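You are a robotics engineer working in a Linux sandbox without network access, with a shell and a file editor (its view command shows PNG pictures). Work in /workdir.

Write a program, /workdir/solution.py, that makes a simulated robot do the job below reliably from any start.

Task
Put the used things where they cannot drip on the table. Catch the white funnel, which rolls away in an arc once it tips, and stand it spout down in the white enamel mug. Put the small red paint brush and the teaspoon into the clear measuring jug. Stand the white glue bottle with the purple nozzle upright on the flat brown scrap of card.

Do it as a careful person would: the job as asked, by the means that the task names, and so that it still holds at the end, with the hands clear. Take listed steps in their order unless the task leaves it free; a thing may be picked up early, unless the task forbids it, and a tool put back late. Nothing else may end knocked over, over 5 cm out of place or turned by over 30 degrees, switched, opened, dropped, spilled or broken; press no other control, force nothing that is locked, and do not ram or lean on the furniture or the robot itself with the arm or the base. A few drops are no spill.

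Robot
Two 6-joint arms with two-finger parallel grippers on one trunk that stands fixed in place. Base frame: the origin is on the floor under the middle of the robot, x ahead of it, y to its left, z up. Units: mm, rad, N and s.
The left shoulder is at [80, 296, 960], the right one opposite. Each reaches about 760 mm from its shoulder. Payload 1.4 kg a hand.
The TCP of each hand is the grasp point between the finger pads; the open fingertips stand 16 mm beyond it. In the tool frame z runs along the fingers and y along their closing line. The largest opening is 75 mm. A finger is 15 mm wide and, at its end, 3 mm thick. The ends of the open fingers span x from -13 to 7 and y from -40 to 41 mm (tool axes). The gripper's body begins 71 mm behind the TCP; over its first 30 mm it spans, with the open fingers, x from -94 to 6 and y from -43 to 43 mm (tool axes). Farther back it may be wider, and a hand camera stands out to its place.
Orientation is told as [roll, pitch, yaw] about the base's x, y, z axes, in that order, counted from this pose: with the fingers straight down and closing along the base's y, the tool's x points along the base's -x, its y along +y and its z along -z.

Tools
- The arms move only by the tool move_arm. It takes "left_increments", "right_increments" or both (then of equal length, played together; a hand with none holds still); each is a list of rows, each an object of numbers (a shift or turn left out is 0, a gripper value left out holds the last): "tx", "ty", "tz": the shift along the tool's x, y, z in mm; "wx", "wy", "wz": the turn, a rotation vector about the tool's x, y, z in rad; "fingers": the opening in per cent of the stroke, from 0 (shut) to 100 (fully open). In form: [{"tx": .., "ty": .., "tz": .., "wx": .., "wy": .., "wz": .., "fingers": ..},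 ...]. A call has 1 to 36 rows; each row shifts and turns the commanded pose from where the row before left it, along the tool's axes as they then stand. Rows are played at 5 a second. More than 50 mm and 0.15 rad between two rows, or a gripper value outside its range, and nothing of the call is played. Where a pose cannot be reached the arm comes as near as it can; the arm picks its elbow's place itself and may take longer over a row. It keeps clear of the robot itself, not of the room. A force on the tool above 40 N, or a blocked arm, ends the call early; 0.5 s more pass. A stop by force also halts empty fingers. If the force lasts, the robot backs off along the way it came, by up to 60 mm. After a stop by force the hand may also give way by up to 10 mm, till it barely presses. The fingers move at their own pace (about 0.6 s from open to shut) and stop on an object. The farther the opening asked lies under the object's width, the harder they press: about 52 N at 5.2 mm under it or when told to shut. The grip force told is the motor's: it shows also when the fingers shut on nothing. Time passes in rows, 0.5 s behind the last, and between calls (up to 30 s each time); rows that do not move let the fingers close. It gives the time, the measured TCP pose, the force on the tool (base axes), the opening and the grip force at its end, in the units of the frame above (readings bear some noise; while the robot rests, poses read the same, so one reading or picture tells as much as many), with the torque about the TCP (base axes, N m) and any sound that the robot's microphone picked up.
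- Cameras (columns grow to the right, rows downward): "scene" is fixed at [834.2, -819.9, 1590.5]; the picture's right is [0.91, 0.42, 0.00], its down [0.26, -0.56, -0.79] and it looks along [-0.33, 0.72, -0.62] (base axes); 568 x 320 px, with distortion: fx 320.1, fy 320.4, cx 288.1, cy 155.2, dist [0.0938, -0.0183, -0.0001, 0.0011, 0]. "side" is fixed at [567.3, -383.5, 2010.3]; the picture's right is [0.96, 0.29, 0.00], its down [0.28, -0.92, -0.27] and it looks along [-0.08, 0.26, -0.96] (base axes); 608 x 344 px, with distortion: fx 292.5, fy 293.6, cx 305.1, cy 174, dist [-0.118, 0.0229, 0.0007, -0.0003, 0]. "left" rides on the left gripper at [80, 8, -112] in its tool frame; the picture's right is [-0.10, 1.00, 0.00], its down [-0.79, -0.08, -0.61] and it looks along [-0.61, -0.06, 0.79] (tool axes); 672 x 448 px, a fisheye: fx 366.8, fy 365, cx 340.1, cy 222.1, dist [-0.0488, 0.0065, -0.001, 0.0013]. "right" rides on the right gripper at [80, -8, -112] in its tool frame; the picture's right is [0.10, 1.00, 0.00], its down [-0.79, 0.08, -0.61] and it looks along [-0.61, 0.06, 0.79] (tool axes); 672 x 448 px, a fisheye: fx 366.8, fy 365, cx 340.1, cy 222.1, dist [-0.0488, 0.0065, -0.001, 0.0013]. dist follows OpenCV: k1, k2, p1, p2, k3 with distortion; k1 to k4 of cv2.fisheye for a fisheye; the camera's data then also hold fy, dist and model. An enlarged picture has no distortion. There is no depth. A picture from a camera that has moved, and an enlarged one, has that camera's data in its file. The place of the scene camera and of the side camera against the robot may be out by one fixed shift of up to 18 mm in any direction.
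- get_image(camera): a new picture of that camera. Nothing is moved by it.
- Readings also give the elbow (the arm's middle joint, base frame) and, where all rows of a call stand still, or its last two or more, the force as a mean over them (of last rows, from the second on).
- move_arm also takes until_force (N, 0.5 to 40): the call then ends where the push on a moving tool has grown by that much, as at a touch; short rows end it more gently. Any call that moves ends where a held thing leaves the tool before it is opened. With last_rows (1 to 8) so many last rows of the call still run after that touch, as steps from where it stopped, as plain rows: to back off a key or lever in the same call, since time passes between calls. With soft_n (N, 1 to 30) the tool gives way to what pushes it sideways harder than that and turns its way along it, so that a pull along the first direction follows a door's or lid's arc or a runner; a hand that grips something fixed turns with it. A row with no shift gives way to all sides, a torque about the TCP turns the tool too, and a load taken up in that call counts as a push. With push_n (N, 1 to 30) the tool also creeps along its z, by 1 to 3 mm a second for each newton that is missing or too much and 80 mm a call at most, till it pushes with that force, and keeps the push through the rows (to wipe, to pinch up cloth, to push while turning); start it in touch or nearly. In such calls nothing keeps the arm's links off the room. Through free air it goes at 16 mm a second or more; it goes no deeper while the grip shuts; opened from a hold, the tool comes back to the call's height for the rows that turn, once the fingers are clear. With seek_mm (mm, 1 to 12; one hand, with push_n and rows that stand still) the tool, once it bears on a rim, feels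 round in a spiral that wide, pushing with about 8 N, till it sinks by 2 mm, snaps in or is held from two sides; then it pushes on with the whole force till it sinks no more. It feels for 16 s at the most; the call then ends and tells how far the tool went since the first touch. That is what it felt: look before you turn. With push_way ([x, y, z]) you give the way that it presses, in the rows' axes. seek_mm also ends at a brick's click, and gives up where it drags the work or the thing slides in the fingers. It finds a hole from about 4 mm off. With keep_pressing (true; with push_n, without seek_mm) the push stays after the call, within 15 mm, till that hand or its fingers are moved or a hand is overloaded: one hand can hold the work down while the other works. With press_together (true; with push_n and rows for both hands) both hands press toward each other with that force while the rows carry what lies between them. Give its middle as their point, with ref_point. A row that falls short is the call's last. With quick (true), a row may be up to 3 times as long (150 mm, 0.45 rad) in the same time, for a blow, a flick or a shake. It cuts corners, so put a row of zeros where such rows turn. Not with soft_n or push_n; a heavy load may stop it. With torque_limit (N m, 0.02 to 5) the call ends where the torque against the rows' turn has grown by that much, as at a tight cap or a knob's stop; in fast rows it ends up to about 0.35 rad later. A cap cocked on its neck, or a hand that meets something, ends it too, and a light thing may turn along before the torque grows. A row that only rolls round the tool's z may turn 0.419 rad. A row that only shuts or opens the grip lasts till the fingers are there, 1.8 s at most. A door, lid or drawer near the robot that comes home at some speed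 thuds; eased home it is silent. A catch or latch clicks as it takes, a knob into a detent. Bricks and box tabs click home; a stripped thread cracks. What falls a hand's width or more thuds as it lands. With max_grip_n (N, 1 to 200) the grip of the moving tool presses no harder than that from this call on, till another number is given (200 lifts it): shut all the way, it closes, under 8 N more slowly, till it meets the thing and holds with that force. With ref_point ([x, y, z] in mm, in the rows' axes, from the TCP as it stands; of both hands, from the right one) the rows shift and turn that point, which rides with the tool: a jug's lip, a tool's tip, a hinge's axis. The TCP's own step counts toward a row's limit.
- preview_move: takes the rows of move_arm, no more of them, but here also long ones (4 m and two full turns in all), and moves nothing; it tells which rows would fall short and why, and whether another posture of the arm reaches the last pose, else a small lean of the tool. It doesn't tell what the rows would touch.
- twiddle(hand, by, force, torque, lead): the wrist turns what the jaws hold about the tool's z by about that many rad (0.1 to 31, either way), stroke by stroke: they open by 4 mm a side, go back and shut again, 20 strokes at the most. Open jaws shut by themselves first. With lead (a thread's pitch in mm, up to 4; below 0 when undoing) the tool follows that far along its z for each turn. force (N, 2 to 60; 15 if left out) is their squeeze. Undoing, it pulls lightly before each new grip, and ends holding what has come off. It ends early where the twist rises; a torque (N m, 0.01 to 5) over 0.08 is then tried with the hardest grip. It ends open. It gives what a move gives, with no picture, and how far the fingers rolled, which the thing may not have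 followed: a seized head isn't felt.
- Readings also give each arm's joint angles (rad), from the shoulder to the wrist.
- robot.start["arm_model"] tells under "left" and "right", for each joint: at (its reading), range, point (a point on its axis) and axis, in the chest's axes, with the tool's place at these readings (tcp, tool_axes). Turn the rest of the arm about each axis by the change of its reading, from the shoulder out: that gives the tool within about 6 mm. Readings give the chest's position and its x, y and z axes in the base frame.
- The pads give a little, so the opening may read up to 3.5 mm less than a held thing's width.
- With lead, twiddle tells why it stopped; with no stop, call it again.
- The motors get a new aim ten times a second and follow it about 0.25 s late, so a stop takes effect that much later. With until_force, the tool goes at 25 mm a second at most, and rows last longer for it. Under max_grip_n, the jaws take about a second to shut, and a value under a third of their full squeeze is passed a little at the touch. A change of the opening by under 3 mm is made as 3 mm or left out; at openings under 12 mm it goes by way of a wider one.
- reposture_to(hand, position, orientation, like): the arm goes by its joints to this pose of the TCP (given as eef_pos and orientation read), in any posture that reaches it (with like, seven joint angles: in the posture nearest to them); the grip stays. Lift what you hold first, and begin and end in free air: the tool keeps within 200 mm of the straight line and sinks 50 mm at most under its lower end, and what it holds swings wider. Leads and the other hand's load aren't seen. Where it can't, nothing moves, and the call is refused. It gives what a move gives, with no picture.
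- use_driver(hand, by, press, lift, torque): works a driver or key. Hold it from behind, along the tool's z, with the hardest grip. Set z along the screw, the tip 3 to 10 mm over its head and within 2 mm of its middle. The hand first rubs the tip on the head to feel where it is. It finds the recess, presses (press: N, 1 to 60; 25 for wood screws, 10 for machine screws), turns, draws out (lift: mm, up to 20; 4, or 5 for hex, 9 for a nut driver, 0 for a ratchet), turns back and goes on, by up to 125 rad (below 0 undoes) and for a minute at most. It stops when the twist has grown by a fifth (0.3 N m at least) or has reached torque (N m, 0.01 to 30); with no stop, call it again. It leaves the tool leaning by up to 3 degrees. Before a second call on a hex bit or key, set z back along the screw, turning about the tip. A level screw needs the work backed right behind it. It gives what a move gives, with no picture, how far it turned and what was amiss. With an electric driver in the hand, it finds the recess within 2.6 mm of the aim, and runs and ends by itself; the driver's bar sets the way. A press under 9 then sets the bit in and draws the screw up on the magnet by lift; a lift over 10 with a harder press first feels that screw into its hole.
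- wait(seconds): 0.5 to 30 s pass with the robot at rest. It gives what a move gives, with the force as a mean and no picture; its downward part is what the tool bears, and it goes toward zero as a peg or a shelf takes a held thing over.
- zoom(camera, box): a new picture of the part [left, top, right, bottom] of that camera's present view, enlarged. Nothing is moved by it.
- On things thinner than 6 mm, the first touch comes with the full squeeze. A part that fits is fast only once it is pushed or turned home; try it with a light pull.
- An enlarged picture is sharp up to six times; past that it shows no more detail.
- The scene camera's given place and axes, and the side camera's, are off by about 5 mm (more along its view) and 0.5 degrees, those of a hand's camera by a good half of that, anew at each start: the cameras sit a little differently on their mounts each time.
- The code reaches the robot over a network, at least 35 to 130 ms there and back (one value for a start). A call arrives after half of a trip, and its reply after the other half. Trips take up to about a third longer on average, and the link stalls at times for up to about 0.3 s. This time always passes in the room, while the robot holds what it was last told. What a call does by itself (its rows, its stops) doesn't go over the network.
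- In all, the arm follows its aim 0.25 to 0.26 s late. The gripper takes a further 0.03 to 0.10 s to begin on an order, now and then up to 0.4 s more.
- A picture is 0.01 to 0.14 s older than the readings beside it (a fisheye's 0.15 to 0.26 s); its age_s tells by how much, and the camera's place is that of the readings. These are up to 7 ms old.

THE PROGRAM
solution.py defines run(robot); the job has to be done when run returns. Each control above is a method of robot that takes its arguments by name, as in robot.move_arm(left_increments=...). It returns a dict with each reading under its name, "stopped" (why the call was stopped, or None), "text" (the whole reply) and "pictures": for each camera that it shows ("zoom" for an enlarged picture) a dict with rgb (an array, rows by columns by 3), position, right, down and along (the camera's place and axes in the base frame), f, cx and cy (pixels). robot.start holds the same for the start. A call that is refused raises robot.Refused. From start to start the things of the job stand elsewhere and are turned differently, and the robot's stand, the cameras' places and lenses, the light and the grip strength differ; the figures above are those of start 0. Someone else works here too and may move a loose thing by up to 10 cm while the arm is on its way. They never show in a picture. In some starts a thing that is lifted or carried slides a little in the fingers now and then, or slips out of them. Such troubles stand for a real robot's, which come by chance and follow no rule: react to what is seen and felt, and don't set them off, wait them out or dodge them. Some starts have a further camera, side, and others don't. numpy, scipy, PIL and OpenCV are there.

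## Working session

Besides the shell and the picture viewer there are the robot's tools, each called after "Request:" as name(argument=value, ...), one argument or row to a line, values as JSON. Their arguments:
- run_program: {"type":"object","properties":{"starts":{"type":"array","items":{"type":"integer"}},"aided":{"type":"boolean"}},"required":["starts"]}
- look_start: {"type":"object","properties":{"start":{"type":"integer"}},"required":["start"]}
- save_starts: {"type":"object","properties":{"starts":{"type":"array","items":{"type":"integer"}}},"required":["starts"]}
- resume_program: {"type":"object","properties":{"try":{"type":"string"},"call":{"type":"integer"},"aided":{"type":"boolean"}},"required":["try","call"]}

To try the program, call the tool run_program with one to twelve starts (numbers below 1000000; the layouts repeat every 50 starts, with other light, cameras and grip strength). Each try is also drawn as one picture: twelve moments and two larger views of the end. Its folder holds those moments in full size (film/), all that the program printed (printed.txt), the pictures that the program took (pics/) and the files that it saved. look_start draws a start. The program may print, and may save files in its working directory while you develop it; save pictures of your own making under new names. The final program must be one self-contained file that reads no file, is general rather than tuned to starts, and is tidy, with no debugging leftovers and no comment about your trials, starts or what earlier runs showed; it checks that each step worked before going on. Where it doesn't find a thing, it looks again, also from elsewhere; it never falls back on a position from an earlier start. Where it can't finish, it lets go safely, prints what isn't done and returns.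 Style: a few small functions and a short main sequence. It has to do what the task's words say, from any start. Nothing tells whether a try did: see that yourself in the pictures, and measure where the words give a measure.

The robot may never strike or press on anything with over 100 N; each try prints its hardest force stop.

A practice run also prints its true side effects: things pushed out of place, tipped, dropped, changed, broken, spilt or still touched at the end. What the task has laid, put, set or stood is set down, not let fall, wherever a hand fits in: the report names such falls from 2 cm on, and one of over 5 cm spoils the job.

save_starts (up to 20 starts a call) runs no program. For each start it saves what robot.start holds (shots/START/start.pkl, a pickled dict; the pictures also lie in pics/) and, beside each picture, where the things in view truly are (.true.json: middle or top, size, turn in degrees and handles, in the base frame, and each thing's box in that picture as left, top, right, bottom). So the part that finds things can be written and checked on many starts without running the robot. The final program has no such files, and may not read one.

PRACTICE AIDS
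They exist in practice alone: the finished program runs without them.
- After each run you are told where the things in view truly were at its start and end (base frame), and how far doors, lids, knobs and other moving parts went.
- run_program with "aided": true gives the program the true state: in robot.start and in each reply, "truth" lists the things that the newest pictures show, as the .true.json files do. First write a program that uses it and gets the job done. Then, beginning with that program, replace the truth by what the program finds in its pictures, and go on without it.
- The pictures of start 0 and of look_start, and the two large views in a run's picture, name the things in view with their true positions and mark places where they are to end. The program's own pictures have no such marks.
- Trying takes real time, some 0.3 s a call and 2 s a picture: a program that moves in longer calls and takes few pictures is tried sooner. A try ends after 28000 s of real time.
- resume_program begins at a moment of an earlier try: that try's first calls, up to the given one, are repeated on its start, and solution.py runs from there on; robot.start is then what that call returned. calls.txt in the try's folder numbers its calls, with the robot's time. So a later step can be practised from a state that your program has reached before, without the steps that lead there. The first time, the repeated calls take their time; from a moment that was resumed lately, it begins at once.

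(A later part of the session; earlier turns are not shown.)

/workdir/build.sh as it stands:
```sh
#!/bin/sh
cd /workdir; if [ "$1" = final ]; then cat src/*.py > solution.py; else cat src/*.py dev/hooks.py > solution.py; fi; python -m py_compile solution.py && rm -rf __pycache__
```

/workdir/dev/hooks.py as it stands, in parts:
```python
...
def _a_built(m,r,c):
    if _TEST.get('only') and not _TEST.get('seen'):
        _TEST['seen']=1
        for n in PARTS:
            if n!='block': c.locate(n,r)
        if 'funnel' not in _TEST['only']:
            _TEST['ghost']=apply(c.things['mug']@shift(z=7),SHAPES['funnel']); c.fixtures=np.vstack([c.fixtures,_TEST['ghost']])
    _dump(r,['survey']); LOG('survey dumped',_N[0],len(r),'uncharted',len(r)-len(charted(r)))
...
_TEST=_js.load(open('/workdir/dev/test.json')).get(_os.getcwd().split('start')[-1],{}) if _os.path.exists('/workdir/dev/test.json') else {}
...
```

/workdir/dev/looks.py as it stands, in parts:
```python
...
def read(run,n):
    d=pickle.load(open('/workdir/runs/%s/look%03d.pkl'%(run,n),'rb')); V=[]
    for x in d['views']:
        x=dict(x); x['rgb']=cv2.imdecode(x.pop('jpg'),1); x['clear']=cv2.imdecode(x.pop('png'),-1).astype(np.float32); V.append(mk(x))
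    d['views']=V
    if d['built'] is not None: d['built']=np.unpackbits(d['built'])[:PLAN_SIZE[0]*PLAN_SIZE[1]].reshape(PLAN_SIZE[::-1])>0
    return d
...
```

```bash
cd /workdir && cat src/h_skills.py
```

```text
# ---------------------------------------------------------------- steps

# How far a held thing may be from where it was last seen, in tool axes: if it has kept still, and if it has slid.
STEADY, SLID = (2.5, 1.5, 2.5, 0.015, 0.025, 0.015), (7, 2, 7, 0.03, 0.15, 0.03)
PRESS = 5  # how far below the table the fingertips aim for the thin spoon
LEANS = {"funnel": [(-10, 0.3)], "brush": [(-36, 0.57), (-10, 0.42), (20, 0.22)], "spoon": [(-40, 0.72), (-5, 0.42)]}


def around(*poses):
    return np.vstack([pose[:3, 3] + 120 * BALL for pose in poses])


def own_view(arm, views):
    return next(view for view in views if view.camera == arm.hand)


def trim_arm(arm, own, change):
    """Correct an arm's pose by how a thing shows displaced, unless the chart has done so."""
    if not own.charted:
        arm.trim, own.pose = change @ arm.trim, change @ own.pose


def refit_spoon(arm, own, others):
    """The hand's own camera sees the thin spoon's swing about the pads edge-on, so the other cameras judge that."""
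    swings = np.arange(-5, 6) * 0.09
    poses = arm.pose() @ turn("y", swings) @ inv(arm.hold)
    fits = [fit("spoon", pose, others, shift(), (4, 4, 3, 0, 0, 0), HELD_SPOON) for pose in poses]
    k = np.argmax([found.match for found in fits] - 0.2 * abs(swings) - 0.05 * (swings != 0))
    if fits[k].match > 0.42:
        arm.hold = inv(poses[k]) @ arm.pose()
        trim_arm(arm, own, fits[k].pose @ inv(poses[k]))
    tool = arm.pose()
    found = fit("spoon", tool @ inv(arm.hold), others + [own], tool, (3.5, 1.5, 3.5, *STEADY[3:]))
    if found.match > 0.42:
        arm.hold = inv(found.pose) @ tool


def refit(arm, own, others):
    """Fit the hold on a bulky thing; a slide has to fit clearly better than the hold as it was."""
    if arm.thing == "bottle" and arm.width() < 37:  # it narrows upward, so the opening tells how far it has slid
        arm.hold = shift(z=max(np.interp(arm.width(), (27, 37), (129, 109)) - arm.hold[2, 3], 0)) @ arm.hold
    sags = (0, 12, 24) if arm.thing == "bottle" else (0,)
    trim_arm(arm, own, displacement(arm.thing, arm.pose() @ inv(arm.hold), others, sags).pose)
    tool, views = arm.pose(), others + [own]
    found = fit(arm.thing, tool @ inv(arm.hold), views, tool, STEADY)
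    for swing in (0, 0.15, -0.15):
        if found.match < SURE or not swing:
            score, pose = fit(arm.thing, tool @ turn("y", swing) @ inv(arm.hold), views, tool, SLID)
            found = best([found, Fit(score - 0.06 - 0.2 * abs(swing) - 0.4 * max(0.55 - score, 0), pose)])
    if found.match > 0.25:
        arm.hold = inv(found.pose) @ tool


def check_hold(arm, views):
    """See that the thing is still held, and how it now sits between the fingers."""
    if not arm.holding():
        raise Trouble(f"the {arm.thing} is no longer held")
    own = own_view(arm, views)
    (refit_spoon if arm.thing == "spoon" else refit)(arm, own, [view for view in charted(views) if view is not own])


def sight(cell, arm, name):
    """Where a thing is that the arm is about to take. If the chart can't trim the arm, the thing does."""
    views, giver = cell.look(around(cell.where(name))), cell.other(arm)
    if giver.thing:
        check_hold(giver, views)
    seen, own = giver.thing or cell.locate(name, views), own_view(arm, views)
    found = displacement(name, cell.where(name), [own])
    if not seen and not found.match:
        del cell.things[name]
        raise Trouble(f"the {name} is not to be seen")
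    trim_arm(arm, own, inv(found.pose))
    return cell.where(name)


def take(cell, job):
    """Approach the thing in two stages with a look after each, and close the fingers on it."""
    arm, planned = job.arm, cell.where(job.name) @ job.hold
    arm.fingers(job.grip.opening)
    cell.travel(arm, inverse(arm.hand, planned @ BACK))
    arm.grip = job.grip
    for short, within in ((22, 4), (6, 2)):
        pose = sight(cell, arm, job.name)
        tool = above_table(pose @ job.hold)
        if gap(tool, planned) > 15:
            raise Trouble(f"the {job.name} has moved")
        arm.reach(tool @ shift(z=-short), 50, within, 2)
    arm.reach(shift(z=-PRESS * (job.name == "spoon")) @ tool, 30, 2)
    arm.fingers(0)
    if not job.grip.width[0] < arm.width() < job.grip.width[1]:
        raise Trouble(f"the fingers missed the {job.name}")
    hold = inv(pose) @ arm.pose()
    arm.thing, arm.hold = job.name, hold @ shift(y=(inv(hold) @ job.hold)[1, 3])


def rake(cell, name):
    """Draw a flat thing nearer that lies where no grip gets at it."""
    arm = cell.arms["left" if middle(name, cell.things[name])[1] > 0 else "right"]
    tool, end = plan_rake(cell, arm, name)
    arm.fingers(0)
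    cell.travel(arm, inverse(arm.hand, lifted(cell, tool)))
    arm.grip = SHUT
    sight(cell, arm, name)
    arm.reach(tool, 40)
    for pose in between(tool, end, np.array([0.3, 0.6, 1])):
        arm.nudge(pose, 40)
    let_go(arm)


def pick_up(cell, name):
    try:
        job = choose(cell, name)
    except Trouble:
        if HOME[name] == "jug":
            rake(cell, name)
        raise
    take(cell, job)
    job.arm.reach(lifted(cell, job.arm.pose()))


def check_way(cell, job, pose):
    """Look at the held thing and its goal. Returns the tool pose that now brings it to a pose in the goal's frame."""
    views = cell.look(around(job.arm.pose(), frame(cell, job.goal) @ job.down))
    check_hold(job.arm, views)
    if job.goal.base:
        load = apply(cell.where(job.name), SPARSE[job.name])
        for view in views:
            view.hide(load, np.full(len(load), 8.0))
        cell.locate(job.goal.base, views)
    return frame(cell, job.goal) @ pose @ job.arm.hold


def carry(cell, name, to_table=False):
    """Bring the held thing above its next goal, anew whenever the goal or the hold turns out to have changed."""
    arm = cell.holder(name)
    check_hold(arm, cell.look(around(arm.pose())))
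    for _ in range(4):
        job = choose(cell, name, to_table)
        planned = frame(cell, job.goal) @ job.above @ job.hold
        cell.travel(arm, inverse(arm.hand, planned))
        arm.reach(planned)
        if gap(check_way(cell, job, job.above), planned) < 12:
            return job
    raise Trouble(f"the {name} does not keep still")


def let_go(arm, lift=8):
    """Open the fingers, lift them off whatever they may touch, and draw back along them."""
    grip, arm.grip, arm.thing = arm.grip, None, None
    arm.fingers(grip.opening)
    clear = shift(z=lift) @ arm.pose()
    arm.slide(arm.solve(clear))
    arm.slide(arm.solve(clear @ BACK))


def set_down(cell, job):
    """Lower the thing, rest its weight and let go. Outside the deep jug there is a last look just before it lands."""
    arm, hover, tool = job.arm, job.arm.aimed_joints(), frame(cell, job.goal) @ job.down @ job.arm.hold
    try:
        above = frame(cell, job.goal) @ job.above @ arm.hold
        arm.reach(above)
        arm.reach(between(tool, above, 20 / job.goal.rise))
        if job.goal.base != "jug":
            planned, tool = tool, check_way(cell, job, job.down)
            if gap(tool, planned) > 25:
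                raise Trouble(f"the {job.name} or its goal has moved")
    except Trouble:
        arm.slide(hover)
        if job.goal.base == "jug":
            give_up(cell, job.name)
        raise
    arm.nudge(shift(z=6) @ tool, 30)
    arm.nudge(tool, 30)
    if job.goal.base != "jug":
        arm.slide(arm.solve(shift(z=-3) @ tool), 30)
    cell.things[job.name] = landed(job.name, frame(cell, job.goal) @ job.down)
    let_go(arm, 25 if job.goal.base == "jug" else 8)  # in the jug the fingers first have to clear its rim
    cell.park(arm)


def hand_over(cell, giver):
    """The other arm takes the offered funnel by its rim."""
    job = plan(cell, cell.other(giver), giver.thing, RIM, GOALS[giver.thing])
    if job.merit == -np.inf:
        raise Trouble(f"no way to hand the {job.name} over")
    take(cell, job)
    let_go(giver)
    cell.park(giver)


def in_place(cell, name, lost=False):
    """Whether a thing that has left the hand is seen in its place. One that may be lost is looked for from all sides."""
    home = cell.things[HOME[name]]
    views = charted(cell.survey() if lost else cell.look(around(home)))
    if name == "bottle":
        if not cell.locate(name, views):
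            return False
        foot = (RESTS["card"][0][0] @ inv(home) @ cell.things[name])[:2, 3]
        return upright(cell.things[name]) and (abs(foot) < (45, 28)).all()
    poses = [home @ turn("z", azimuth) @ stood(x, 0, 5, 0, lean, 0)
             for azimuth in np.arange(12) * np.pi / 6 for x, lean in LEANS[name]]
    found = best(fit(name, pose, views, pose @ shift(z=80), (9, 9, 4, 0.12, 0.12, 0.4)) for pose in poses)
    if found.match < SURE:
        stray = cell.seek(name, views if lost else charted(cell.look()))
        if stray.match > SURE and not lost:
            return in_place(cell, name, lost=True)
        if stray.match > max(found.match, SEEN) and lost:
            cell.things[name] = stray.pose
            return False
    if found.match > 0.2:
        cell.things[name] = found.pose
        return True
    return False


def free_hands(cell):
    """Open and park the hands that hold nothing, and look for what has slipped out of them."""
    for arm in cell.arms.values():
        if arm.thing and arm.reply[arm.hand + "_grasp_force"] < 20:
            arm.fingers(0)
        if not arm.holding():
            name = arm.thing
            over_home = name and norm(cell.where(name)[:2, 3] - cell.things[HOME[name]][:2, 3]) < 120
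            cell.things.pop(name, None)
            if arm.grip:
                let_go(arm)
            cell.park(arm)
            if over_home and in_place(cell, name, lost=True):
                cell.done.add(name)


def update(cell, name):
    """Find the things again: from where the arms are parked, else from all sides."""
    def enough(views, radius):
        return needed <= {thing for thing in cell.loose() if cell.locate(thing, views, radius)}

    needed = {name, HOME[name]}
    if not (needed <= set(cell.things) and enough(cell.look(), NEARBY) or enough(cell.survey(), FAR)):
        raise Trouble(f"the {name} or the {HOME[name]} is not to be seen")


def deliver(cell, name):
    """One go at a thing: to its place, into the other hand, or to where it is easier to take."""
    free_hands(cell)
    if name in cell.done:
        return
    if not cell.holder(name):
        update(cell, name)
        pick_up(cell, name)
    job = carry(cell, name)
    if not job.goal.rise:
        return hand_over(cell, job.arm)
    set_down(cell, job)
    if job.goal is not GOALS[name]:
        cell.laid[name].append(middle(name, cell.things[name]))
    elif in_place(cell, name):
        cell.done.add(name)


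def give_up(cell, name):
    """Lay a thing that can't be delivered as it is held on a free part of the table."""
    free_hands(cell)
    if cell.holder(name):
        set_down(cell, carry(cell, name, to_table=True))


def put_down(cell, name):
    """As the last resort, lower a thing straight down and let go."""
    arm = cell.holder(name)
    if arm:
        cell.things[name] = landed(name, cell.where(name))
        try:
            arm.slide(arm.solve(cell.things[name] @ arm.hold), 40)
        finally:
            let_go(arm)
    free_hands(cell)


def attempt(step, cell, *arguments):
    """Do a step; if it goes wrong, tell why and leave it to the next one to look afresh."""
    try:
        step(cell, *arguments)
    except (Trouble, cell.robot.Refused) as trouble:
        print(step.__name__, *arguments, "-", trouble)


def run(robot):
    cell = Cell(robot)
    attempt(Cell.raise_arms, cell)
    for name in HOME:
        for step in [deliver] * 14 + [give_up] * 2 + [put_down]:
            if name not in cell.done:
                attempt(step, cell, name)
    for name in HOME:
        if name not in cell.done:
            print(f"Not done: the {name} is not in its place.")
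```

```bash
cd /workdir && cat src/c_sight.py; ls runs | tail -8
```

```text
# ---------------------------------------------------------------- fitting and finding things

Fit = namedtuple("Fit", "match pose")
SURE, SEEN = 0.5, 0.38  # matches that need no second thought, and that count as found at all
STEP = 0.75
ACROSS = np.arange(-28, 29) * STEP  # where the colours are sampled across an outline
LOGS = np.log(np.arange(256, dtype=np.float32) + 14)


def outline(name, pose, view, rows):
    """The marks that the view shows on the thing's outline, in the base frame."""
    rows = moved(pose, rows)
    rays = rows[:, :3] - view.pose[:3, 3]
    rays /= norm(rays)[:, None]
    facing = (rays * rows[:, 3:6]).sum(1)
    rows[:, 3:6] -= facing[:, None] * rays
    rows = rows[np.argsort(abs(facing))[:np.count_nonzero(abs(facing) < 0.15)]]
    pixels, depth = view.project(rows[:, :3])
    rows = rows[sample(view.clear, *pixels.T[:, None])[0] * (depth > 30) > np.maximum(depth, 0)] if len(rows) else rows
    if not len(rows):
        return rows
    pixels, depth = view.project(rows[:, :3] + 4.5 * rows[:, 3:6])
    size = np.median(depth) / view.lens[0, 0]
    apart = cKDTree(view.project(apply(pose, SHAPES[name]))[0]).query(pixels)[0] * size
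    outer = np.nonzero((apart > 3.3) | (rows[:, 9] > 0))[0]
    return rows[outer[np.unique(np.c_[pixels * size / 4, rows[:, 9]].round()[outer], axis=0, return_index=True)[1]]]


def responses(name, pose, views, rows=None):
    """Marks on the outlines, their weights, and how much like an outline the pictures look across each."""
    found = [(np.zeros((0, 10)), np.zeros(0), np.zeros((0, len(ACROSS))))]
    for view in views:
        if not view.shows(apply(pose, SHAPES[name][::25])):
            continue
        own = outline(name, pose, view, MARKS[name] if rows is None else rows)
        if len(own):
            pixels, depth = view.project(own[:, None, :3] + ACROSS[:, None] * own[:, None, 3:6])
            u, v = np.moveaxis(pixels, -1, 0)
            tone = np.einsum("nsc,nc->ns", LOGS[sample(view.rgb, u, v)], own[:, 6:9])
            sharp = view.lens[0, 0] / np.median(depth)
            sigma = max(0.8, 1 / sharp) / STEP
            answer = np.where(own[:, 9:] > 0, -2 * sigma ** 2 * gaussian_filter1d(tone, sigma, order=2),
                              -2.5 * sigma * gaussian_filter1d(tone, sigma, order=1))
            seen = minimum_filter1d(sample(view.clear, u, v) > depth, 7)
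            found.append((own, seen[:, len(ACROSS) // 2] * np.clip(sharp, 0.4, 2), answer / (1 + abs(answer)) * seen))
    return [np.concatenate(column) for column in zip(*found)]


def fit(name, pose, views, axes, doubt, rows=None):
    """Move a pose along and about given axes, as far as doubt allows, till its outlines fit the views."""
    total, doubt = np.zeros(6), np.array(doubt, float)
    for width in (4, 2, 0.7):
        now = axes @ from_six(total)
        own, weight, answer = responses(name, now @ inv(axes) @ pose, views, rows)
        if weight.sum() < 5:
            return Fit(0.0, pose)
        own, table = moved(inv(now), own), gaussian_filter1d(np.maximum(answer, -0.1), width / STEP) * np.sqrt(1 + width)
        lever, table = np.hstack([own[:, 3:6], np.cross(own[:, :3], own[:, 3:6])]) / STEP, table.astype(np.float32)

        def merit(x):
            u = x @ lever.T + len(ACROSS) // 2
            found = sample(table, u, np.broadcast_to(np.arange(len(own)), u.shape)) @ weight / (weight.sum() + 20)
            return found - 0.006 * (((x + total) / (doubt + 1e-9)) ** 2).sum(1)

        sigma = doubt * min(1, 3 * width / doubt[:3].max())
        starts = RNG.normal(size=(150, 6)) * sigma * np.linspace(0, 1.3, 150)[:, None]
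        total += evolve(merit, starts, sigma / 3, 7, 60, 8, 0.72)[0]
    pose = axes @ from_six(total) @ inv(axes) @ pose
    return Fit(match(name, pose, views, rows), pose)


def match(name, pose, views, rows=None):
    """How well the pictures show a thing's outline at a pose, from 0 to 1."""
    _, weight, answer = responses(name, pose, views, rows)
    return answer[:, abs(ACROSS) < 1.6].max(1) @ weight / (weight.sum() + 10)


def middle(name, pose):
    return apply(pose, SHAPES[name]).mean(0)


def best(fits):
    return max(fits, key=lambda found: found[0])


def upright(pose):
    return abs(pose[2, 2]) > 0.97


def landed(name, pose):
    """A thing's pose once it has come straight down onto the table."""
    return shift(z=TABLE - apply(pose, SHAPES[name])[:, 2].min()) @ pose


def displacement(name, pose, views, sags=(0,)):
    """By which shift the views show a thing, or its first part, away from a pose. The slim spoon is easily mistaken."""
    for sag in sags:
        found = best(fit(name, shift(z=-sag) @ pose, views, shift(), (7, 7, 4, 0, 0, 0), rows)
                     for rows in (MARKS[name], PARTS[name][0]))
        if found.match > (SURE if name == "spoon" else SEEN):
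            return found._replace(pose=found.pose @ inv(pose))
    return Fit(0.0, shift())


def fit_resting(name, pose, views):
    for doubt in (9, 3):
        spin = 0 if upright(pose) and name != "bottle" else doubt / 45
        found = fit(name, pose, views, shift(*middle(name, pose)), (doubt, doubt, 0, 0, 0, spin))
        pose = found.pose
    return found


def best_spin(name, pose, views):
    """An upright thing turned so that its last part, the one that isn't round, fits best."""
    poses = pose @ turn("z", np.arange(36) * np.pi / 18)
    scores = [match(name, spun, views, PARTS[name][-1]) for spun in poses]
    return poses[gaussian_filter1d(scores, 0.7, mode="wrap").argmax()]


def settle(name, pose, views):
    """A thing on the table fitted from a rough place; if it stands, its turn is found too."""
    for _ in range(2 * upright(pose)):
        pose = fit_resting(name, best_spin(name, pose, views), views).pose
    return fit_resting(name, pose, views)


def relief(views, colour, z):
    """The views' common picture of the level plane at height z: what stands out there in a colour."""
    total, weights = np.zeros(PLAN_SIZE[::-1], np.float32), 1
    for view in views:
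        weight = view.weight(z)
        if weight.any():
            tone = cv2.LUT(view.plan(view.rgb, z), LOGS) @ colour.astype(np.float32)
            detail = band(np.maximum(tone, np.median(tone[weight > 0]) - 1), weight, 1, 12)
            total, weights = total + weight * detail / (1.5 + abs(detail)), weights + weight
    return total / weights


def stencil(rows):
    """A filter that answers to these marks of a level section, centred on the origin."""
    image = np.zeros((141, 141), np.float32)
    for offset, edge, line in ((-2.5, 1, -1), (0, 0, 2), (2.5, -1, -1)):
        place = np.round((rows[:, :2] + offset * (1 + rows[:, 9:]) * rows[:, 3:5]) / CELL).astype(int) + 70
        np.add.at(image, tuple(place.T), np.where(rows[:, 9] > 0, line, edge))
    return blur(image, 1)


def seeds(name, rest, height, views, free, count=3):
    """Likely poses of a thing that rests in one way on the free cells; each quarter of its section has to show."""
    rows = moved(rest, MARKS[name])
    rows = thinned(rows[(abs(rows[:, 2] - height) < 6) & (abs(rows[:, 5]) < 0.35)] * [1, 1, 0, *[1] * 7], 3)
    quarter = 2 * (rows[:, 0] > np.median(rows[:, 0])) + (rows[:, 1] > 0)
    colours, tint = np.unique(rows[:, 6:9], axis=0, return_inverse=True)
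    images = [relief(views, colour, TABLE + height) for colour in colours]

    def answer(yaw, part):
        return sum(cv2.filter2D(images[k], -1, stencil(moved(turn("z", yaw), rows[part & (tint == k)])))
                   for k in np.unique(tint[part])) / part.sum()

    peaks, yaws = np.full(free.shape, -1.0), np.zeros(free.shape)
    for yaw in np.arange(1 if upright(rest) else 48) * np.pi / 24:
        score = np.min([answer(yaw, quarter == k) for k in range(4)], 0)
        better = free & (score > peaks)
        peaks[better], yaws[better] = score[better], yaw
    for _ in range(count):
        row, column = np.unravel_index(peaks.argmax(), peaks.shape)
        cv2.circle(peaks, (int(column), int(row)), 20, -1, -1)
        yield on_table(*cells_to_points(row, column, 0)[:2], yaws[row, column]) @ rest


def search(name, views, free):
    """Fits of a thing at its likeliest places on the free cells of the table."""
    return [settle(name, pose, views) for rest, height in RESTS[name] for pose in seeds(name, rest, height, views, free)]


def front_edge(views):
    """The x at which the table begins: there its wood rises out of the dark floor."""
    tone = sum(view.weight() * view.plan(view.rgb)[..., 0] for view in views).sum(1)
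    tone /= sum(view.weight() for view in views).sum(1) + 1
    return AREA[0] + CELL * gaussian_filter1d(tone, 2, order=1)[:130].argmax()


def built_up(views):
    """Cells taken by large things that stand along the back of the table."""
    covered = (sum(view.weight() * (0.55 - wood(view)) for view in views) > 0).astype(np.uint8)
    covered = cv2.morphologyEx(cv2.morphologyEx(covered, cv2.MORPH_CLOSE, disc(9)), cv2.MORPH_OPEN, disc(25))
    labels = cv2.connectedComponents(covered)[1]
    behind = np.isin(labels, labels[-30:][covered[-30:] > 0]).astype(np.uint8)
    return cv2.erode(cv2.dilate(behind, disc(75)), disc(55)) > 0
058_start6153
059_start6154
059_start6155
059_start6156
059_start6157
059_start6158
059_start6159
061_start6157
```

```bash
cd /workdir && python - <<'E'
p='dev/hooks.py'
s=open(p).read()
s=s.replace("if 'funnel' not in _TEST['only']:","if 'funnel' not in _TEST['only'] and 'mug' in c.things:")
open(p,'w').write(s)
E
./build.sh; cat runs/061_start6157/log.txt | head -30; cat dev/test.json
```

```text
   0  249 {'only': ['spoon']}
 565  257 DELIVER spoon
 565  266     route 1
 574  273     route 1
 578  276     route 1
 584  282     route 1
 590  288     route 1
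 593  292     route 1
 599  296     route 1
 607  302     route 1
 611  307     route 1
 617  312     route 1
 623  319     route 1
 626  323     route 1
 632  343    locate funnel UNSEEN 0.22 best 0.22
 632  346    locate mug UNSEEN 0.22 best 0.24
 632  352    locate jug 0.47 first 0.47 false 0.24 [592 -237 958] err [0.1 -2.0 1.5] true tilt 0 yaw 160.0 low 0
 632  361    locate bottle 0.50 first 0.50 false 0.20 [419 312 955] err [-4.2 -2.9 0.5] true tilt 0 yaw -30.0 low 0
 632  366    locate brush UNSEEN 0.16 best 0.19
 632  372    locate spoon 0.62 first 0.62 false 0.24 [399 -91.8 887] err [0.3 -4.0 -0.6] true tilt 18 yaw -85.0 low -4
 632  375    locate card 0.64 first 0.64 false 0.29 [729 89.7 882] err [-0.5 -0.0 1.0] true tilt 0 yaw -90.0 low 0
 632  375 Traceback (most recent call last):
  File "solution.py", line 1666, in run
    try: _run(_Robot(robot))
         ~~~~^^^^^^^^^^^^^^^
  File "solution.py", line 1549, in run
    attempt(step, cell, name)
    ~~~~~~~^^^^^^^^^^^^^^^^^^
  File "solution.py", line 1538, in attempt
    step(cell, *arguments)
{"6157":{"only":["spoon"]}}
```

Request:
resume_program(
  try="059_start6157",
  call=442,
  aided=true,
)

```text
start 6157: the program ran to its end; ended at 789 s after 188 calls; force stops 0; side effects: none; picture: runs/062_start6157/film.png
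truly, at the start (base frame, mm): funnel middle [601.0, -27.0, 942.0], turned 3.0 degrees; enamel mug middle [597.0, 279.0, 920.0], turned 155.0 degrees; paint brush middle [475.0, -468.0, 887.0], turned -9.0 degrees; measuring jug middle [589.0, -234.0, 952.0], turned 160.0 degrees; teaspoon middle [422.0, -29.0, 887.0], turned -99.0 degrees; glue bottle middle [423.0, 315.0, 967.0], turned -30.0 degrees; scrap card middle [729.0, 90.0, 881.0], turned -90.0 degrees; sanding block middle [480.0, -650.0, 895.0], turned -90.0 degrees
truly, at the end (base frame, mm): funnel middle [614.0, 265.0, 946.0], turned -65.0 degrees; enamel mug middle [597.0, 279.0, 920.0], turned 155.0 degrees; paint brush middle [639.0, -242.0, 969.0], turned -175.0 degrees; measuring jug middle [589.0, -234.0, 952.0], turned 160.0 degrees; teaspoon middle [610.0, -240.0, 946.0], turned 176.0 degrees; glue bottle middle [423.0, 315.0, 967.0], turned -30.0 degrees; scrap card middle [729.0, 90.0, 881.0], turned -90.0 degrees
truly, parts that move: cooler latch turns from 0 (shut) to 90 (open) degrees: -0 at the start, -0 to -0 on the way, -0 at the end; tool case clasp turns from 0 (shut) to 75 (open) degrees: 0 at the start, 0 to 0 on the way, 0 at the end; plain end carrying handle turns from 0 (shut) to 168 (open) degrees: -0 at the start, -0 to -0 on the way, -0 at the end; tool case lid turns from 0 (shut) to 105 (open) degrees: -0 at the start, -0 to -0 on the way, -0 at the end
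```

```bash
cd /workdir && cat runs/062_start6157/log.txt | sed -n 12,90p; cat runs/062_start6157/printed.txt
```

```text
 617   54     route 1
 623   59     route 1
 626   62     route 1
 632   84    locate funnel UNSEEN 0.22 best 0.22
 632   88    locate mug UNSEEN 0.17 best 0.26
 632   95    locate jug 0.50 first 0.50 false 0.24 [592 -237 958] err [-0.2 -1.5 1.5] true tilt 0 yaw 160.0 low 0
 632  105    locate bottle 0.49 first 0.50 false 0.20 [419 313 955] err [-4.0 -2.2 0.5] true tilt 0 yaw -30.0 low 0
 632  111    locate brush UNSEEN 0.20 best 0.20
 632  119    locate spoon 0.61 first 0.61 false 0.25 [399 -92.4 887] err [0.6 -4.6 -0.6] true tilt 18 yaw -85.0 low -4
 632  122    locate card 0.65 first 0.65 false 0.30 [729 89.7 882] err [-0.1 0.1 1.0] true tilt 0 yaw -90.0 low 0
 632  122 survey dumped 1 20 uncharted 0
 632  123    locate jug 0.50  moved 0.0 err [-0.2 -1.5 1.5] true tilt 0 yaw 160.0 low 0
 632  123    locate spoon 0.61  moved 0.0 err [0.6 -4.6 -0.6] true tilt 18 yaw -85.0 low -4
 632  123 PICK_UP spoon
 632  123 CHOOSE spoon
 632  127  plan spoon right by_handle jug -19.35 tool z [0.0 0.1 -1.0] [0.5 0.8 -0.3] down [596 -263 909] [0.2 0.4 0.9]
 632  129  plan spoon left by_handle 50 11.24 tool z [-0.0 -0.6 -0.8] [0.2 -0.5 -0.8] down [486 -206 888] [-0.4 0.9 0.0]
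 632  131  plan spoon right by_handle 50 18.67 tool z [-0.1 0.2 -1.0] [0.0 -0.2 -1.0] down [496 -291 888] [-0.1 -1.0 0.0]
 632  131 TAKE ('right', 'by_handle', None)
 663  144     fingers r 32 31.90
 663  144     route 1
 671  150   look 2 take sight 4 l [-2.0 -2.8 0.5] r [-2.5 -3.1 -2.4]
 671  150    locate spoon 0.63  moved 3.6 err [-0.2 -1.1 -0.6] true tilt 18 yaw -85.0 low -4
 671  150    displ right 0.66 0.66 [-0.2 0.3 0.0]
 674  151     reach r [0.1 -1.0 1.2] gap 1.6 bias [0.1 0.5 0.8 -0.2 0.4 0.0]
 676  155   look 3 take sight 4 l [-1.4 -2.5 -0.6] r [-2.6 -3.5 -4.0]
 676  155    locate spoon 0.63  moved 1.9 err [-0.8 -2.9 -0.6] true tilt 18 yaw -85.0 low -4
 676  155    displ right 0.61 0.63 [-0.4 5.9 -2.1]
 678  156     reach r [-0.6 0.5 -0.9] gap 1.2 bias [0.2 0.4 1.2 -0.6 0.4 0.2]
 680  157     reach r [-0.7 0.7 -5.3] gap 5.4 bias [0.3 1.5 2.0 -1.7 1.0 -0.3]
 681  158     fingers r 0 7.10
 684  159     reach r [0.1 -2.5 5.9] gap 6.4 bias [-0.1 -0.5 0.7 -0.0 -0.3 -0.5]
 684  159 CARRY spoon
 687  163   look 4 deliver carry 4 l [0.4 -2.2 -1.0] r [-4.4 -3.6 -3.3]
 687  163    hold spoon w 1.20 m 0.00 0.00 0.00 0.00 0.00 0.00 0.00 0.00 0.00 0.00 0.00 0.48 change [-4.6 2.1 -3.7] [-0.2 0.5 -0.4] err [-5.5 -4.0 0.1] true tilt 88 yaw -78.0 low 32 est tilt 90
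 687  163 CHOOSE spoon
 687  165  plan spoon right by_handle 50 31.13 tool z [-0.1 0.2 -1.0] [-0.0 -0.3 -1.0] down [495 -288 888] [-0.1 -1.0 0.0]
 687  165     route 2
 700  172     reach r [1.0 -0.6 1.8] gap 2.1 bias [0.1 1.1 -0.7 0.5 -0.9 0.1]
 702  176   look 5 carry check_way 5 l [0.7 -2.9 -1.0] r [3.9 -2.8 -1.4]
 702  176    hold spoon w 1.20 m 0.34 0.37 0.35 0.41 0.40 0.40 0.39 0.40 0.37 0.27 0.27 0.26 change [0.0 -0.0 0.0] [0.0 0.0 0.0] err [8.5 -2.3 -0.8] true tilt 89 yaw 91.0 low 32 est tilt 91
 702  176 SET_DOWN ('right', 'by_handle', None)
 705  178     reach r [1.1 1.2 4.4] gap 4.7 bias [0.3 -0.6 -0.7 0.4 -0.4 -0.1]
 706  178     reach r [-1.1 0.0 -3.7] gap 3.9 bias [0.2 -0.4 -0.1 -0.0 -0.2 -0.3]
 708  182   look 6 set_down check_way 4 l [-0.7 -3.0 -0.8] r [3.0 -3.7 -2.0]
 708  182    hold spoon w 1.20 m 0.29 0.28 0.23 0.26 0.26 0.26 0.26 0.30 0.27 0.24 0.22 0.45 change [6.2 -0.1 0.8] [-0.3 -0.2 -1.0] err [8.6 4.3 -3.3] true tilt 89 yaw 91.0 low 8 est tilt 90
 712  184 LET_GO
 714  185     fingers r 32 32.20
 717  186     route 1
 721  189 DELIVER spoon
 723  194   look 7 deliver update 12 l [-0.7 -3.2 -0.5] r [0.3 -0.9 4.1]
 723  195    locate jug 0.60  moved 0.8 err [-0.4 -2.2 1.5] true tilt 0 yaw 160.0 low 0
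 723  195    locate spoon 0.57  moved 25.1 err [2.9 -0.9 -0.3] true tilt 13 yaw 97.0 low -3
 723  195 PICK_UP spoon
 723  195 CHOOSE spoon
 723  198  plan spoon right by_handle jug 14.57 tool z [0.1 0.0 -1.0] [0.7 -0.6 -0.5] down [590 -224 895] [0.4 -0.4 0.9]
 723  198 TAKE ('right', 'by_handle', 'jug')
 728  199     fingers r 32 32.20
 728  199     route 1
 734  205   look 8 take sight 4 l [-1.5 -3.6 -0.3] r [4.1 -2.3 -1.4]
 734  205    locate spoon 0.61  moved 1.3 err [2.7 -2.1 -0.3] true tilt 13 yaw 97.0 low -3
 734  205    displ right 0.61 0.63 [-0.4 1.2 0.1]
 736  206     reach r [-2.9 1.1 -1.8] gap 3.6 bias [0.0 0.7 0.2 0.0 -0.8 -0.2]
 739  210   look 9 take sight 4 l [-0.3 -2.9 -0.6] r [3.6 -3.4 -1.5]
 739  210    locate spoon 0.65  moved 0.5 err [2.4 -1.7 -0.3] true tilt 13 yaw 97.0 low -3
 739  210    displ right 0.69 0.70 [0.5 -1.7 -1.4]
 740  210     reach r [1.1 1.5 -0.5] gap 1.9 bias [0.3 0.6 0.2 -0.2 -0.8 -0.2]
 742  211     reach r [0.4 1.0 -5.5] gap 5.6 bias [0.5 1.3 1.7 -2.2 -0.4 -0.1]
 743  212     fingers r 0 8.10
 746  213     reach r [1.1 -1.7 10.2] gap 10.4 bias [0.3 -0.4 -1.3 1.0 -0.3 0.1]
 746  213 CARRY spoon
 749  217   look 10 deliver carry 4 l [-0.4 -2.2 -0.6] r [4.3 -3.8 -2.3]
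 749  217    hold spoon w 8.10 m 0.23 0.24 0.27 0.49 0.50 0.59 0.66 0.55 0.26 0.32 0.30 0.68 change [-0.1 -0.5 0.6] [-0.0 0.7 -0.4] err [3.7 -3.8 0.2] true tilt 4 yaw 100.0 low 37 est tilt 91
 749  217 CHOOSE spoon
 749  219  plan spoon right by_handle jug 22.56 tool z [0.0 0.0 -1.0] [0.8 0.1 -0.6] down [573 -242 899] [0.6 0.0 0.8]
 749  219     route 2
 759  224     reach r [-2.0 -0.1 -3.0] gap 3.6 bias [0.4 1.2 -1.4 0.5 0.1 -0.0]
 761  228   look 11 carry check_way 5 l [-1.3 -3.0 -0.4] r --
 761  228    hold spoon w 8.10 m 0.26 0.20 0.35 0.53 0.60 0.65 0.52 0.34 0.16 0.17 0.14 0.53 change [3.1 0.2 -1.5] [-0.0 0.9 -0.1] err [1.9 -1.7 2.8] true tilt 66 yaw -180.0 low 168 est tilt 28
```

View /workdir/runs/062_start6157/film.png

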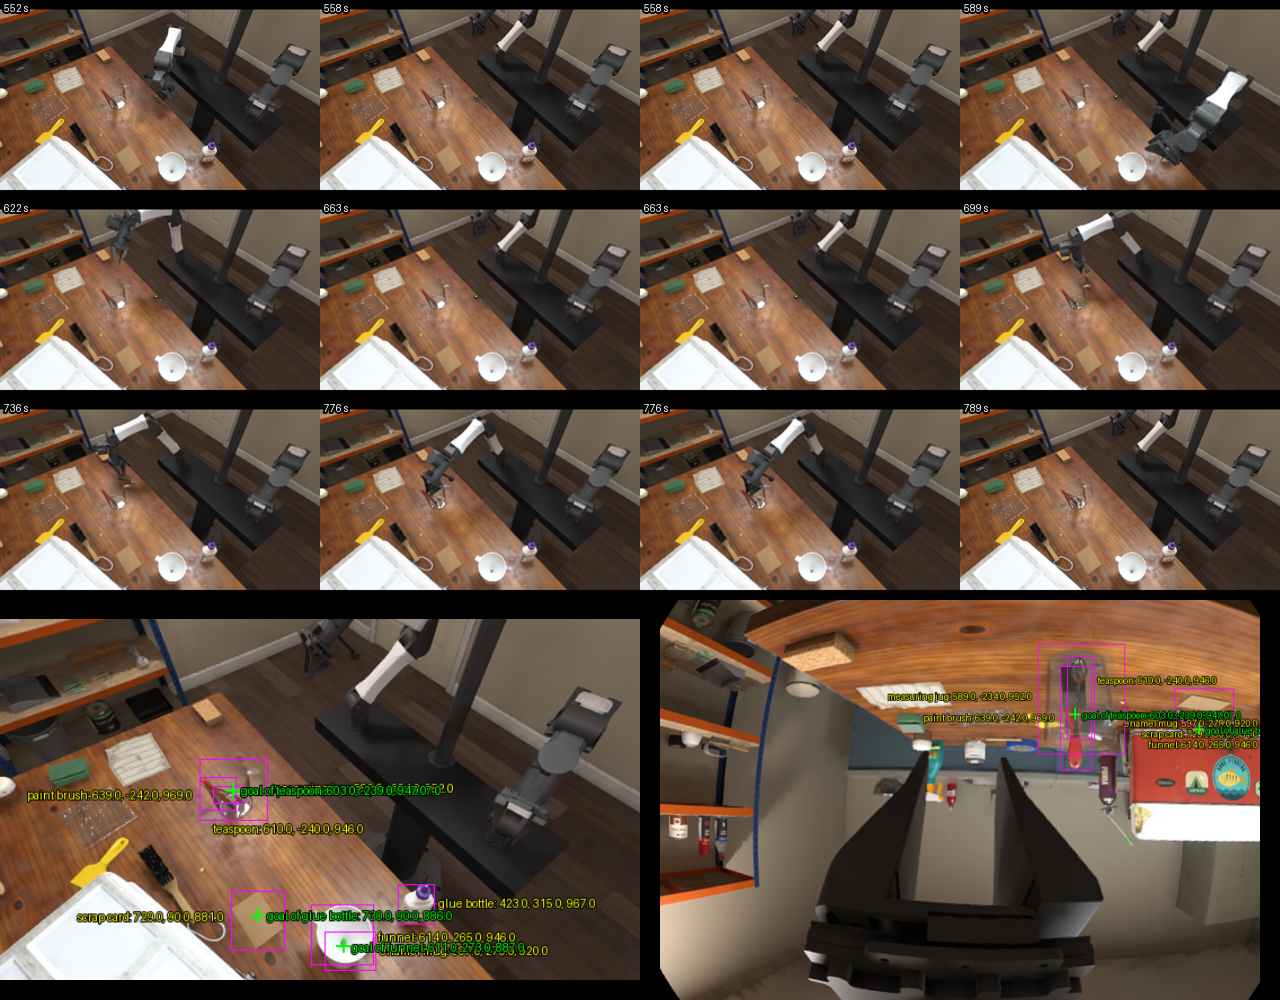

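```bash
cd /workdir && echo '{}' > dev/test.json && ./build.sh final && wc -l solution.py && awk 'length>125{print FILENAME": "FNR": "length}' solution.py; python - <<'E'
import ast,re,collections
s=open('/workdir/solution.py').read()
t=ast.parse(s)
names=collections.Counter(re.findall(r'[A-Za-z_][A-Za-z_0-9]*',s))
defs=set()
for n in ast.walk(t):
    if isinstance(n,(ast.FunctionDef,ast.ClassDef)): defs.add(n.name)
    if isinstance(n,ast.Name) and isinstance(n.ctx,ast.Store): defs.add(n.id)
    if isinstance(n,ast.alias): defs.add(n.asname or n.name)
print([d for d in defs if names[d]<2])
print(re.findall(r'.*(?:open\(|import os|pickle|truth).*',s))
E
cp -r src /tmp/src_063; cp solution.py /tmp/solution_063.py
```

```text
1552 solution.py
['__call__', 'run']
[]
```

Request:
run_program(
  starts=[6160,6161,6162,6163,6164,6165],
)

```text
start 6160: the program ran to its end; ended at 655 s after 630 calls; force stops 0; side effects: none; picture: runs/063_start6160/film.png
truly, at the start (base frame, mm): funnel middle [486.0, 3.0, 942.0], turned 49.0 degrees; enamel mug middle [613.0, 222.0, 920.0], turned 18.0 degrees; paint brush middle [454.0, -468.0, 887.0], turned -108.0 degrees; measuring jug middle [694.0, -340.0, 952.0], turned -176.0 degrees; teaspoon middle [479.0, -172.0, 887.0], turned -171.0 degrees; glue bottle middle [475.0, 204.0, 967.0], turned 129.0 degrees; scrap card middle [729.0, 40.0, 881.0], turned -90.0 degrees; sanding block middle [480.0, -700.0, 895.0], turned -90.0 degrees
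truly, at the end (base frame, mm): funnel middle [603.0, 226.0, 946.0], turned 55.0 degrees; enamel mug middle [613.0, 222.0, 920.0], turned 18.0 degrees; paint brush middle [749.0, -340.0, 970.0], turned -178.0 degrees; measuring jug middle [694.0, -340.0, 952.0], turned -175.0 degrees; teaspoon middle [730.0, -332.0, 946.0], turned -142.0 degrees; glue bottle middle [728.0, 46.0, 970.0], turned 162.0 degrees; scrap card middle [729.0, 40.0, 881.0], turned -90.0 degrees
truly, parts that move: cooler latch turns from 0 (shut) to 90 (open) degrees: -0 at the start, -0 to -0 on the way, -0 at the end; tool case clasp turns from 0 (shut) to 75 (open) degrees: 0 at the start, 0 to 0 on the way, 0 at the end; tool case lid turns from 0 (shut) to 105 (open) degrees: -0 at the start, -0 to -0 on the way, -0 at the end; plain end carrying handle turns from 0 (shut) to 168 (open) degrees: -0 at the start, -0 to -0 on the way, -0 at the end; cooler lid turns from 0 (shut) to 100 (open) degrees: -0 at the start, -0 to -0 on the way, -0 at the end; drain end carrying handle turns from 0 (shut) to 168 (open) degrees: -0 at the start, -0 to -0 on the way, -0 at the end
deliver brush - the brush has moved

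start 6161: the program ran to its end; ended at 512 s after 500 calls; force stops 0; side effects: none; picture: runs/063_start6161/film.png
truly, at the start (base frame, mm): funnel middle [587.0, 40.0, 942.0], turned 94.0 degrees; enamel mug middle [587.0, 210.0, 920.0], turned 65.0 degrees; paint brush middle [432.0, -305.0, 887.0], turned 100.0 degrees; measuring jug middle [599.0, -303.0, 952.0], turned -147.0 degrees; teaspoon middle [551.0, -71.0, 887.0], turned -8.0 degrees; glue bottle middle [477.0, 230.0, 967.0], turned -62.0 degrees; scrap card middle [729.0, 90.0, 881.0], turned -90.0 degrees; sanding block middle [480.0, -650.0, 895.0], turned -90.0 degrees
truly, at the end (base frame, mm): funnel middle [586.0, 190.0, 946.0], turned -45.0 degrees; enamel mug middle [587.0, 210.0, 920.0], turned 65.0 degrees; paint brush middle [648.0, -292.0, 970.0], turned 179.0 degrees; measuring jug middle [599.0, -303.0, 952.0], turned -147.0 degrees; teaspoon middle [616.0, -284.0, 936.0], turned -153.0 degrees; glue bottle middle [721.0, 86.0, 970.0], turned 5.0 degrees; scrap card middle [729.0, 90.0, 881.0], turned -90.0 degrees; sanding block middle [480.0, -650.0, 895.0], turned -90.0 degrees
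truly, parts that move: cooler latch turns from 0 (shut) to 90 (open) degrees: -0 at the start, -0 to -0 on the way, -0 at the end; tool case clasp turns from 0 (shut) to 75 (open) degrees: 0 at the start, 0 to 0 on the way, 0 at the end; plain end carrying handle turns from 0 (shut) to 168 (open) degrees: -0 at the start, -0 to -0 on the way, -0 at the end; tool case lid turns from 0 (shut) to 105 (open) degrees: -0 at the start, -0 to -0 on the way, -0 at the end; cooler lid turns from 0 (shut) to 100 (open) degrees: -0 at the start, -0 to -0 on the way, -0 at the end; drain end carrying handle turns from 0 (shut) to 168 (open) degrees: -0 at the start, -0 to -0 on the way, -0 at the end

start 6162: the program ran to its end; ended at 543 s after 514 calls; force stops 0; side effects: none; picture: runs/063_start6162/film.png
truly, at the start (base frame, mm): funnel middle [527.0, -12.0, 942.0], turned -12.0 degrees; enamel mug middle [433.0, 241.0, 920.0], turned -140.0 degrees; paint brush middle [531.0, -194.0, 887.0], turned 107.0 degrees; measuring jug middle [652.0, -269.0, 952.0], turned -91.0 degrees; teaspoon middle [376.0, -20.0, 887.0], turned -107.0 degrees; glue bottle middle [364.0, 489.0, 967.0], turned 90.0 degrees; scrap card middle [679.0, 190.0, 881.0], turned -90.0 degrees; sanding block middle [430.0, -550.0, 895.0], turned -90.0 degrees
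truly, at the end (base frame, mm): funnel middle [447.0, 261.0, 946.0], turned 68.0 degrees; enamel mug middle [433.0, 241.0, 920.0], turned -140.0 degrees; paint brush middle [687.0, -253.0, 970.0], turned -178.0 degrees; measuring jug middle [652.0, -269.0, 952.0], turned -91.0 degrees; teaspoon middle [662.0, -270.0, 946.0], turned 131.0 degrees; glue bottle middle [678.0, 189.0, 970.0], turned 16.0 degrees; scrap card middle [679.0, 190.0, 881.0], turned -90.0 degrees; sanding block middle [430.0, -550.0, 895.0], turned -90.0 degrees
truly, parts that move: cooler latch turns from 0 (shut) to 90 (open) degrees: -0 at the start, -0 to -0 on the way, -0 at the end; tool case clasp turns from 0 (shut) to 75 (open) degrees: 0 at the start, 0 to 0 on the way, 0 at the end; drain end carrying handle turns from 0 (shut) to 168 (open) degrees: -0 at the start, -0 to -0 on the way, -0 at the end; cooler lid turns from 0 (shut) to 100 (open) degrees: -0 at the start, -0 to -0 on the way, -0 at the end
deliver funnel - the funnel has moved

start 6163: the program ran to its end; ended at 668 s after 628 calls; force stops 0; side effects: none; picture: runs/063_start6163/film.png
truly, at the start (base frame, mm): funnel middle [576.0, 73.0, 942.0], turned -169.0 degrees; enamel mug middle [573.0, 238.0, 920.0], turned 19.0 degrees; paint brush middle [442.0, -291.0, 887.0], turned 44.0 degrees; measuring jug middle [677.0, -280.0, 952.0], turned 138.0 degrees; teaspoon middle [539.0, -92.0, 887.0], turned -60.0 degrees; glue bottle middle [414.0, 223.0, 967.0], turned -15.0 degrees; scrap card middle [729.0, 90.0, 881.0], turned -90.0 degrees; sanding block middle [480.0, -650.0, 895.0], turned -90.0 degrees
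truly, at the end (base frame, mm): funnel middle [552.0, 223.0, 946.0], turned -125.0 degrees; enamel mug middle [573.0, 238.0, 920.0], turned 19.0 degrees; paint brush middle [727.0, -293.0, 971.0], turned -178.0 degrees; measuring jug middle [677.0, -280.0, 952.0], turned 138.0 degrees; teaspoon middle [698.0, -291.0, 948.0], turned -170.0 degrees; glue bottle middle [729.0, 91.0, 970.0], turned -20.0 degrees; scrap card middle [729.0, 90.0, 881.0], turned -90.0 degrees
truly, parts that move: cooler latch turns from 0 (shut) to 90 (open) degrees: -0 at the start, -0 to -0 on the way, -0 at the end; tool case clasp turns from 0 (shut) to 75 (open) degrees: 0 at the start, 0 to 0 on the way, 0 at the end; plain end carrying handle turns from 0 (shut) to 168 (open) degrees: -0 at the start, -0 to -0 on the way, -0 at the end; tool case lid turns from 0 (shut) to 105 (open) degrees: -0 at the start, -0 to -0 on the way, -0 at the end; cooler lid turns from 0 (shut) to 100 (open) degrees: -0 at the start, -0 to -0 on the way, -0 at the end; drain end carrying handle turns from 0 (shut) to 168 (open) degrees: -0 at the start, -0 to -0 on the way, -0 at the end
deliver spoon - the spoon has moved
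deliver spoon - the fingers missed the spoon

start 6164: the program ran to its end; ended at 756 s after 629 calls; force stops 0; side effects: none; picture: runs/063_start6164/film.png
truly, at the start (base frame, mm): funnel middle [593.0, -55.0, 942.0], turned -4.0 degrees; enamel mug middle [638.0, 316.0, 920.0], turned 71.0 degrees; paint brush middle [439.0, -358.0, 887.0], turned -99.0 degrees; measuring jug middle [671.0, -320.0, 952.0], turned 143.0 degrees; teaspoon middle [431.0, -66.0, 887.0], turned -171.0 degrees; glue bottle middle [502.0, 238.0, 967.0], turned -177.0 degrees; scrap card middle [729.0, 40.0, 881.0], turned -90.0 degrees; sanding block middle [480.0, -700.0, 895.0], turned -90.0 degrees
truly, at the end (base frame, mm): funnel middle [641.0, 312.0, 946.0], turned 53.0 degrees; enamel mug middle [638.0, 316.0, 920.0], turned 71.0 degrees; paint brush middle [721.0, -331.0, 970.0], turned -179.0 degrees; measuring jug middle [671.0, -320.0, 952.0], turned 143.0 degrees; teaspoon middle [690.0, -323.0, 946.0], turned -178.0 degrees; glue bottle middle [724.0, 39.0, 970.0], turned 159.0 degrees; scrap card middle [729.0, 40.0, 881.0], turned -90.0 degrees
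truly, parts that move: cooler latch turns from 0 (shut) to 90 (open) degrees: -0 at the start, -0 to -0 on the way, -0 at the end; tool case clasp turns from 0 (shut) to 75 (open) degrees: 0 at the start, 0 to 0 on the way, 0 at the end; plain end carrying handle turns from 0 (shut) to 168 (open) degrees: -0 at the start, -0 to -0 on the way, -0 at the end; tool case lid turns from 0 (shut) to 105 (open) degrees: -0 at the start, -0 to -0 on the way, -0 at the end; cooler lid turns from 0 (shut) to 100 (open) degrees: -0 at the start, -0 to -0 on the way, -0 at the end; drain end carrying handle turns from 0 (shut) to 168 (open) degrees: -0 at the start, -0 to -0 on the way, -0 at the end
deliver spoon - the right arm stopped: stopped in row 7 (right hand): the held thing left the tool; the commanded pose is now the measured one
deliver spoon - the fingers missed the spoon
deliver spoon - the right arm stopped: stopped in row 7 (right hand): the held thing left the tool; the commanded pose is now the measured one

start 6165: the program ran to its end; ended at 445 s after 417 calls; force stops 0; side effects: none; picture: runs/063_start6165/film.png
truly, at the start (base frame, mm): funnel middle [501.0, 87.0, 942.0], turned 13.0 degrees; enamel mug middle [583.0, 327.0, 920.0], turned 162.0 degrees; paint brush middle [400.0, -402.0, 887.0], turned -86.0 degrees; measuring jug middle [650.0, -258.0, 952.0], turned -134.0 degrees; teaspoon middle [460.0, -110.0, 887.0], turned -33.0 degrees; glue bottle middle [369.0, 270.0, 967.0], turned 97.0 degrees; scrap card middle [679.0, 90.0, 881.0], turned -90.0 degrees; sanding block middle [430.0, -650.0, 895.0], turned -90.0 degrees
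truly, at the end (base frame, mm): funnel middle [602.0, 327.0, 946.0], turned 30.0 degrees; enamel mug middle [583.0, 327.0, 920.0], turned 162.0 degrees; paint brush middle [695.0, -247.0, 970.0], turned -180.0 degrees; measuring jug middle [650.0, -258.0, 952.0], turned -134.0 degrees; teaspoon middle [670.0, -245.0, 948.0], turned -167.0 degrees; glue bottle middle [676.0, 91.0, 970.0], turned 86.0 degrees; scrap card middle [679.0, 90.0, 881.0], turned -90.0 degrees; sanding block middle [430.0, -650.0, 895.0], turned -90.0 degrees
truly, parts that move: cooler latch turns from 0 (shut) to 90 (open) degrees: -0 at the start, -0 to -0 on the way, -0 at the end; tool case clasp turns from 0 (shut) to 75 (open) degrees: 0 at the start, 0 to 0 on the way, 0 at the end; tool case lid turns from 0 (shut) to 105 (open) degrees: -0 at the start, -0 to -0 on the way, -0 at the end; plain end carrying handle turns from 0 (shut) to 168 (open) degrees: -0 at the start, -0 to -0 on the way, -0 at the end; cooler lid turns from 0 (shut) to 100 (open) degrees: -0 at the start, -0 to -0 on the way, -0 at the end; drain end carrying handle turns from 0 (shut) to 168 (open) degrees: -0 at the start, -0 to -0 on the way, -0 at the end
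```

```bash
cd /workdir/dev && cat ends.py && python ends.py 063
```

```text
import sys,glob,cv2,numpy as np
T=[]
for d in sorted(sum((glob.glob('/workdir/runs/%s_start*'%r) for r in sys.argv[1:]),[])):
    im=cv2.imread(d+'/film.png')
    if im is None: continue
    p=sorted(f for f in glob.glob(d+'/film/*.png') if f.split('/')[-1][0].isdigit())
    im=cv2.imread(p[-1]) if p else im[380:570,960:]
    im=cv2.resize(im,(568,320),interpolation=cv2.INTER_CUBIC); cv2.putText(im,d.split('start')[-1],(6,40),0,0.8,(0,255,255),2); T.append(im)
while len(T)%3: T.append(T[0]*0)
cv2.imwrite('/workdir/dev/my.png',np.vstack([np.hstack(T[i:i+3]) for i in range(0,len(T),3)]))
```

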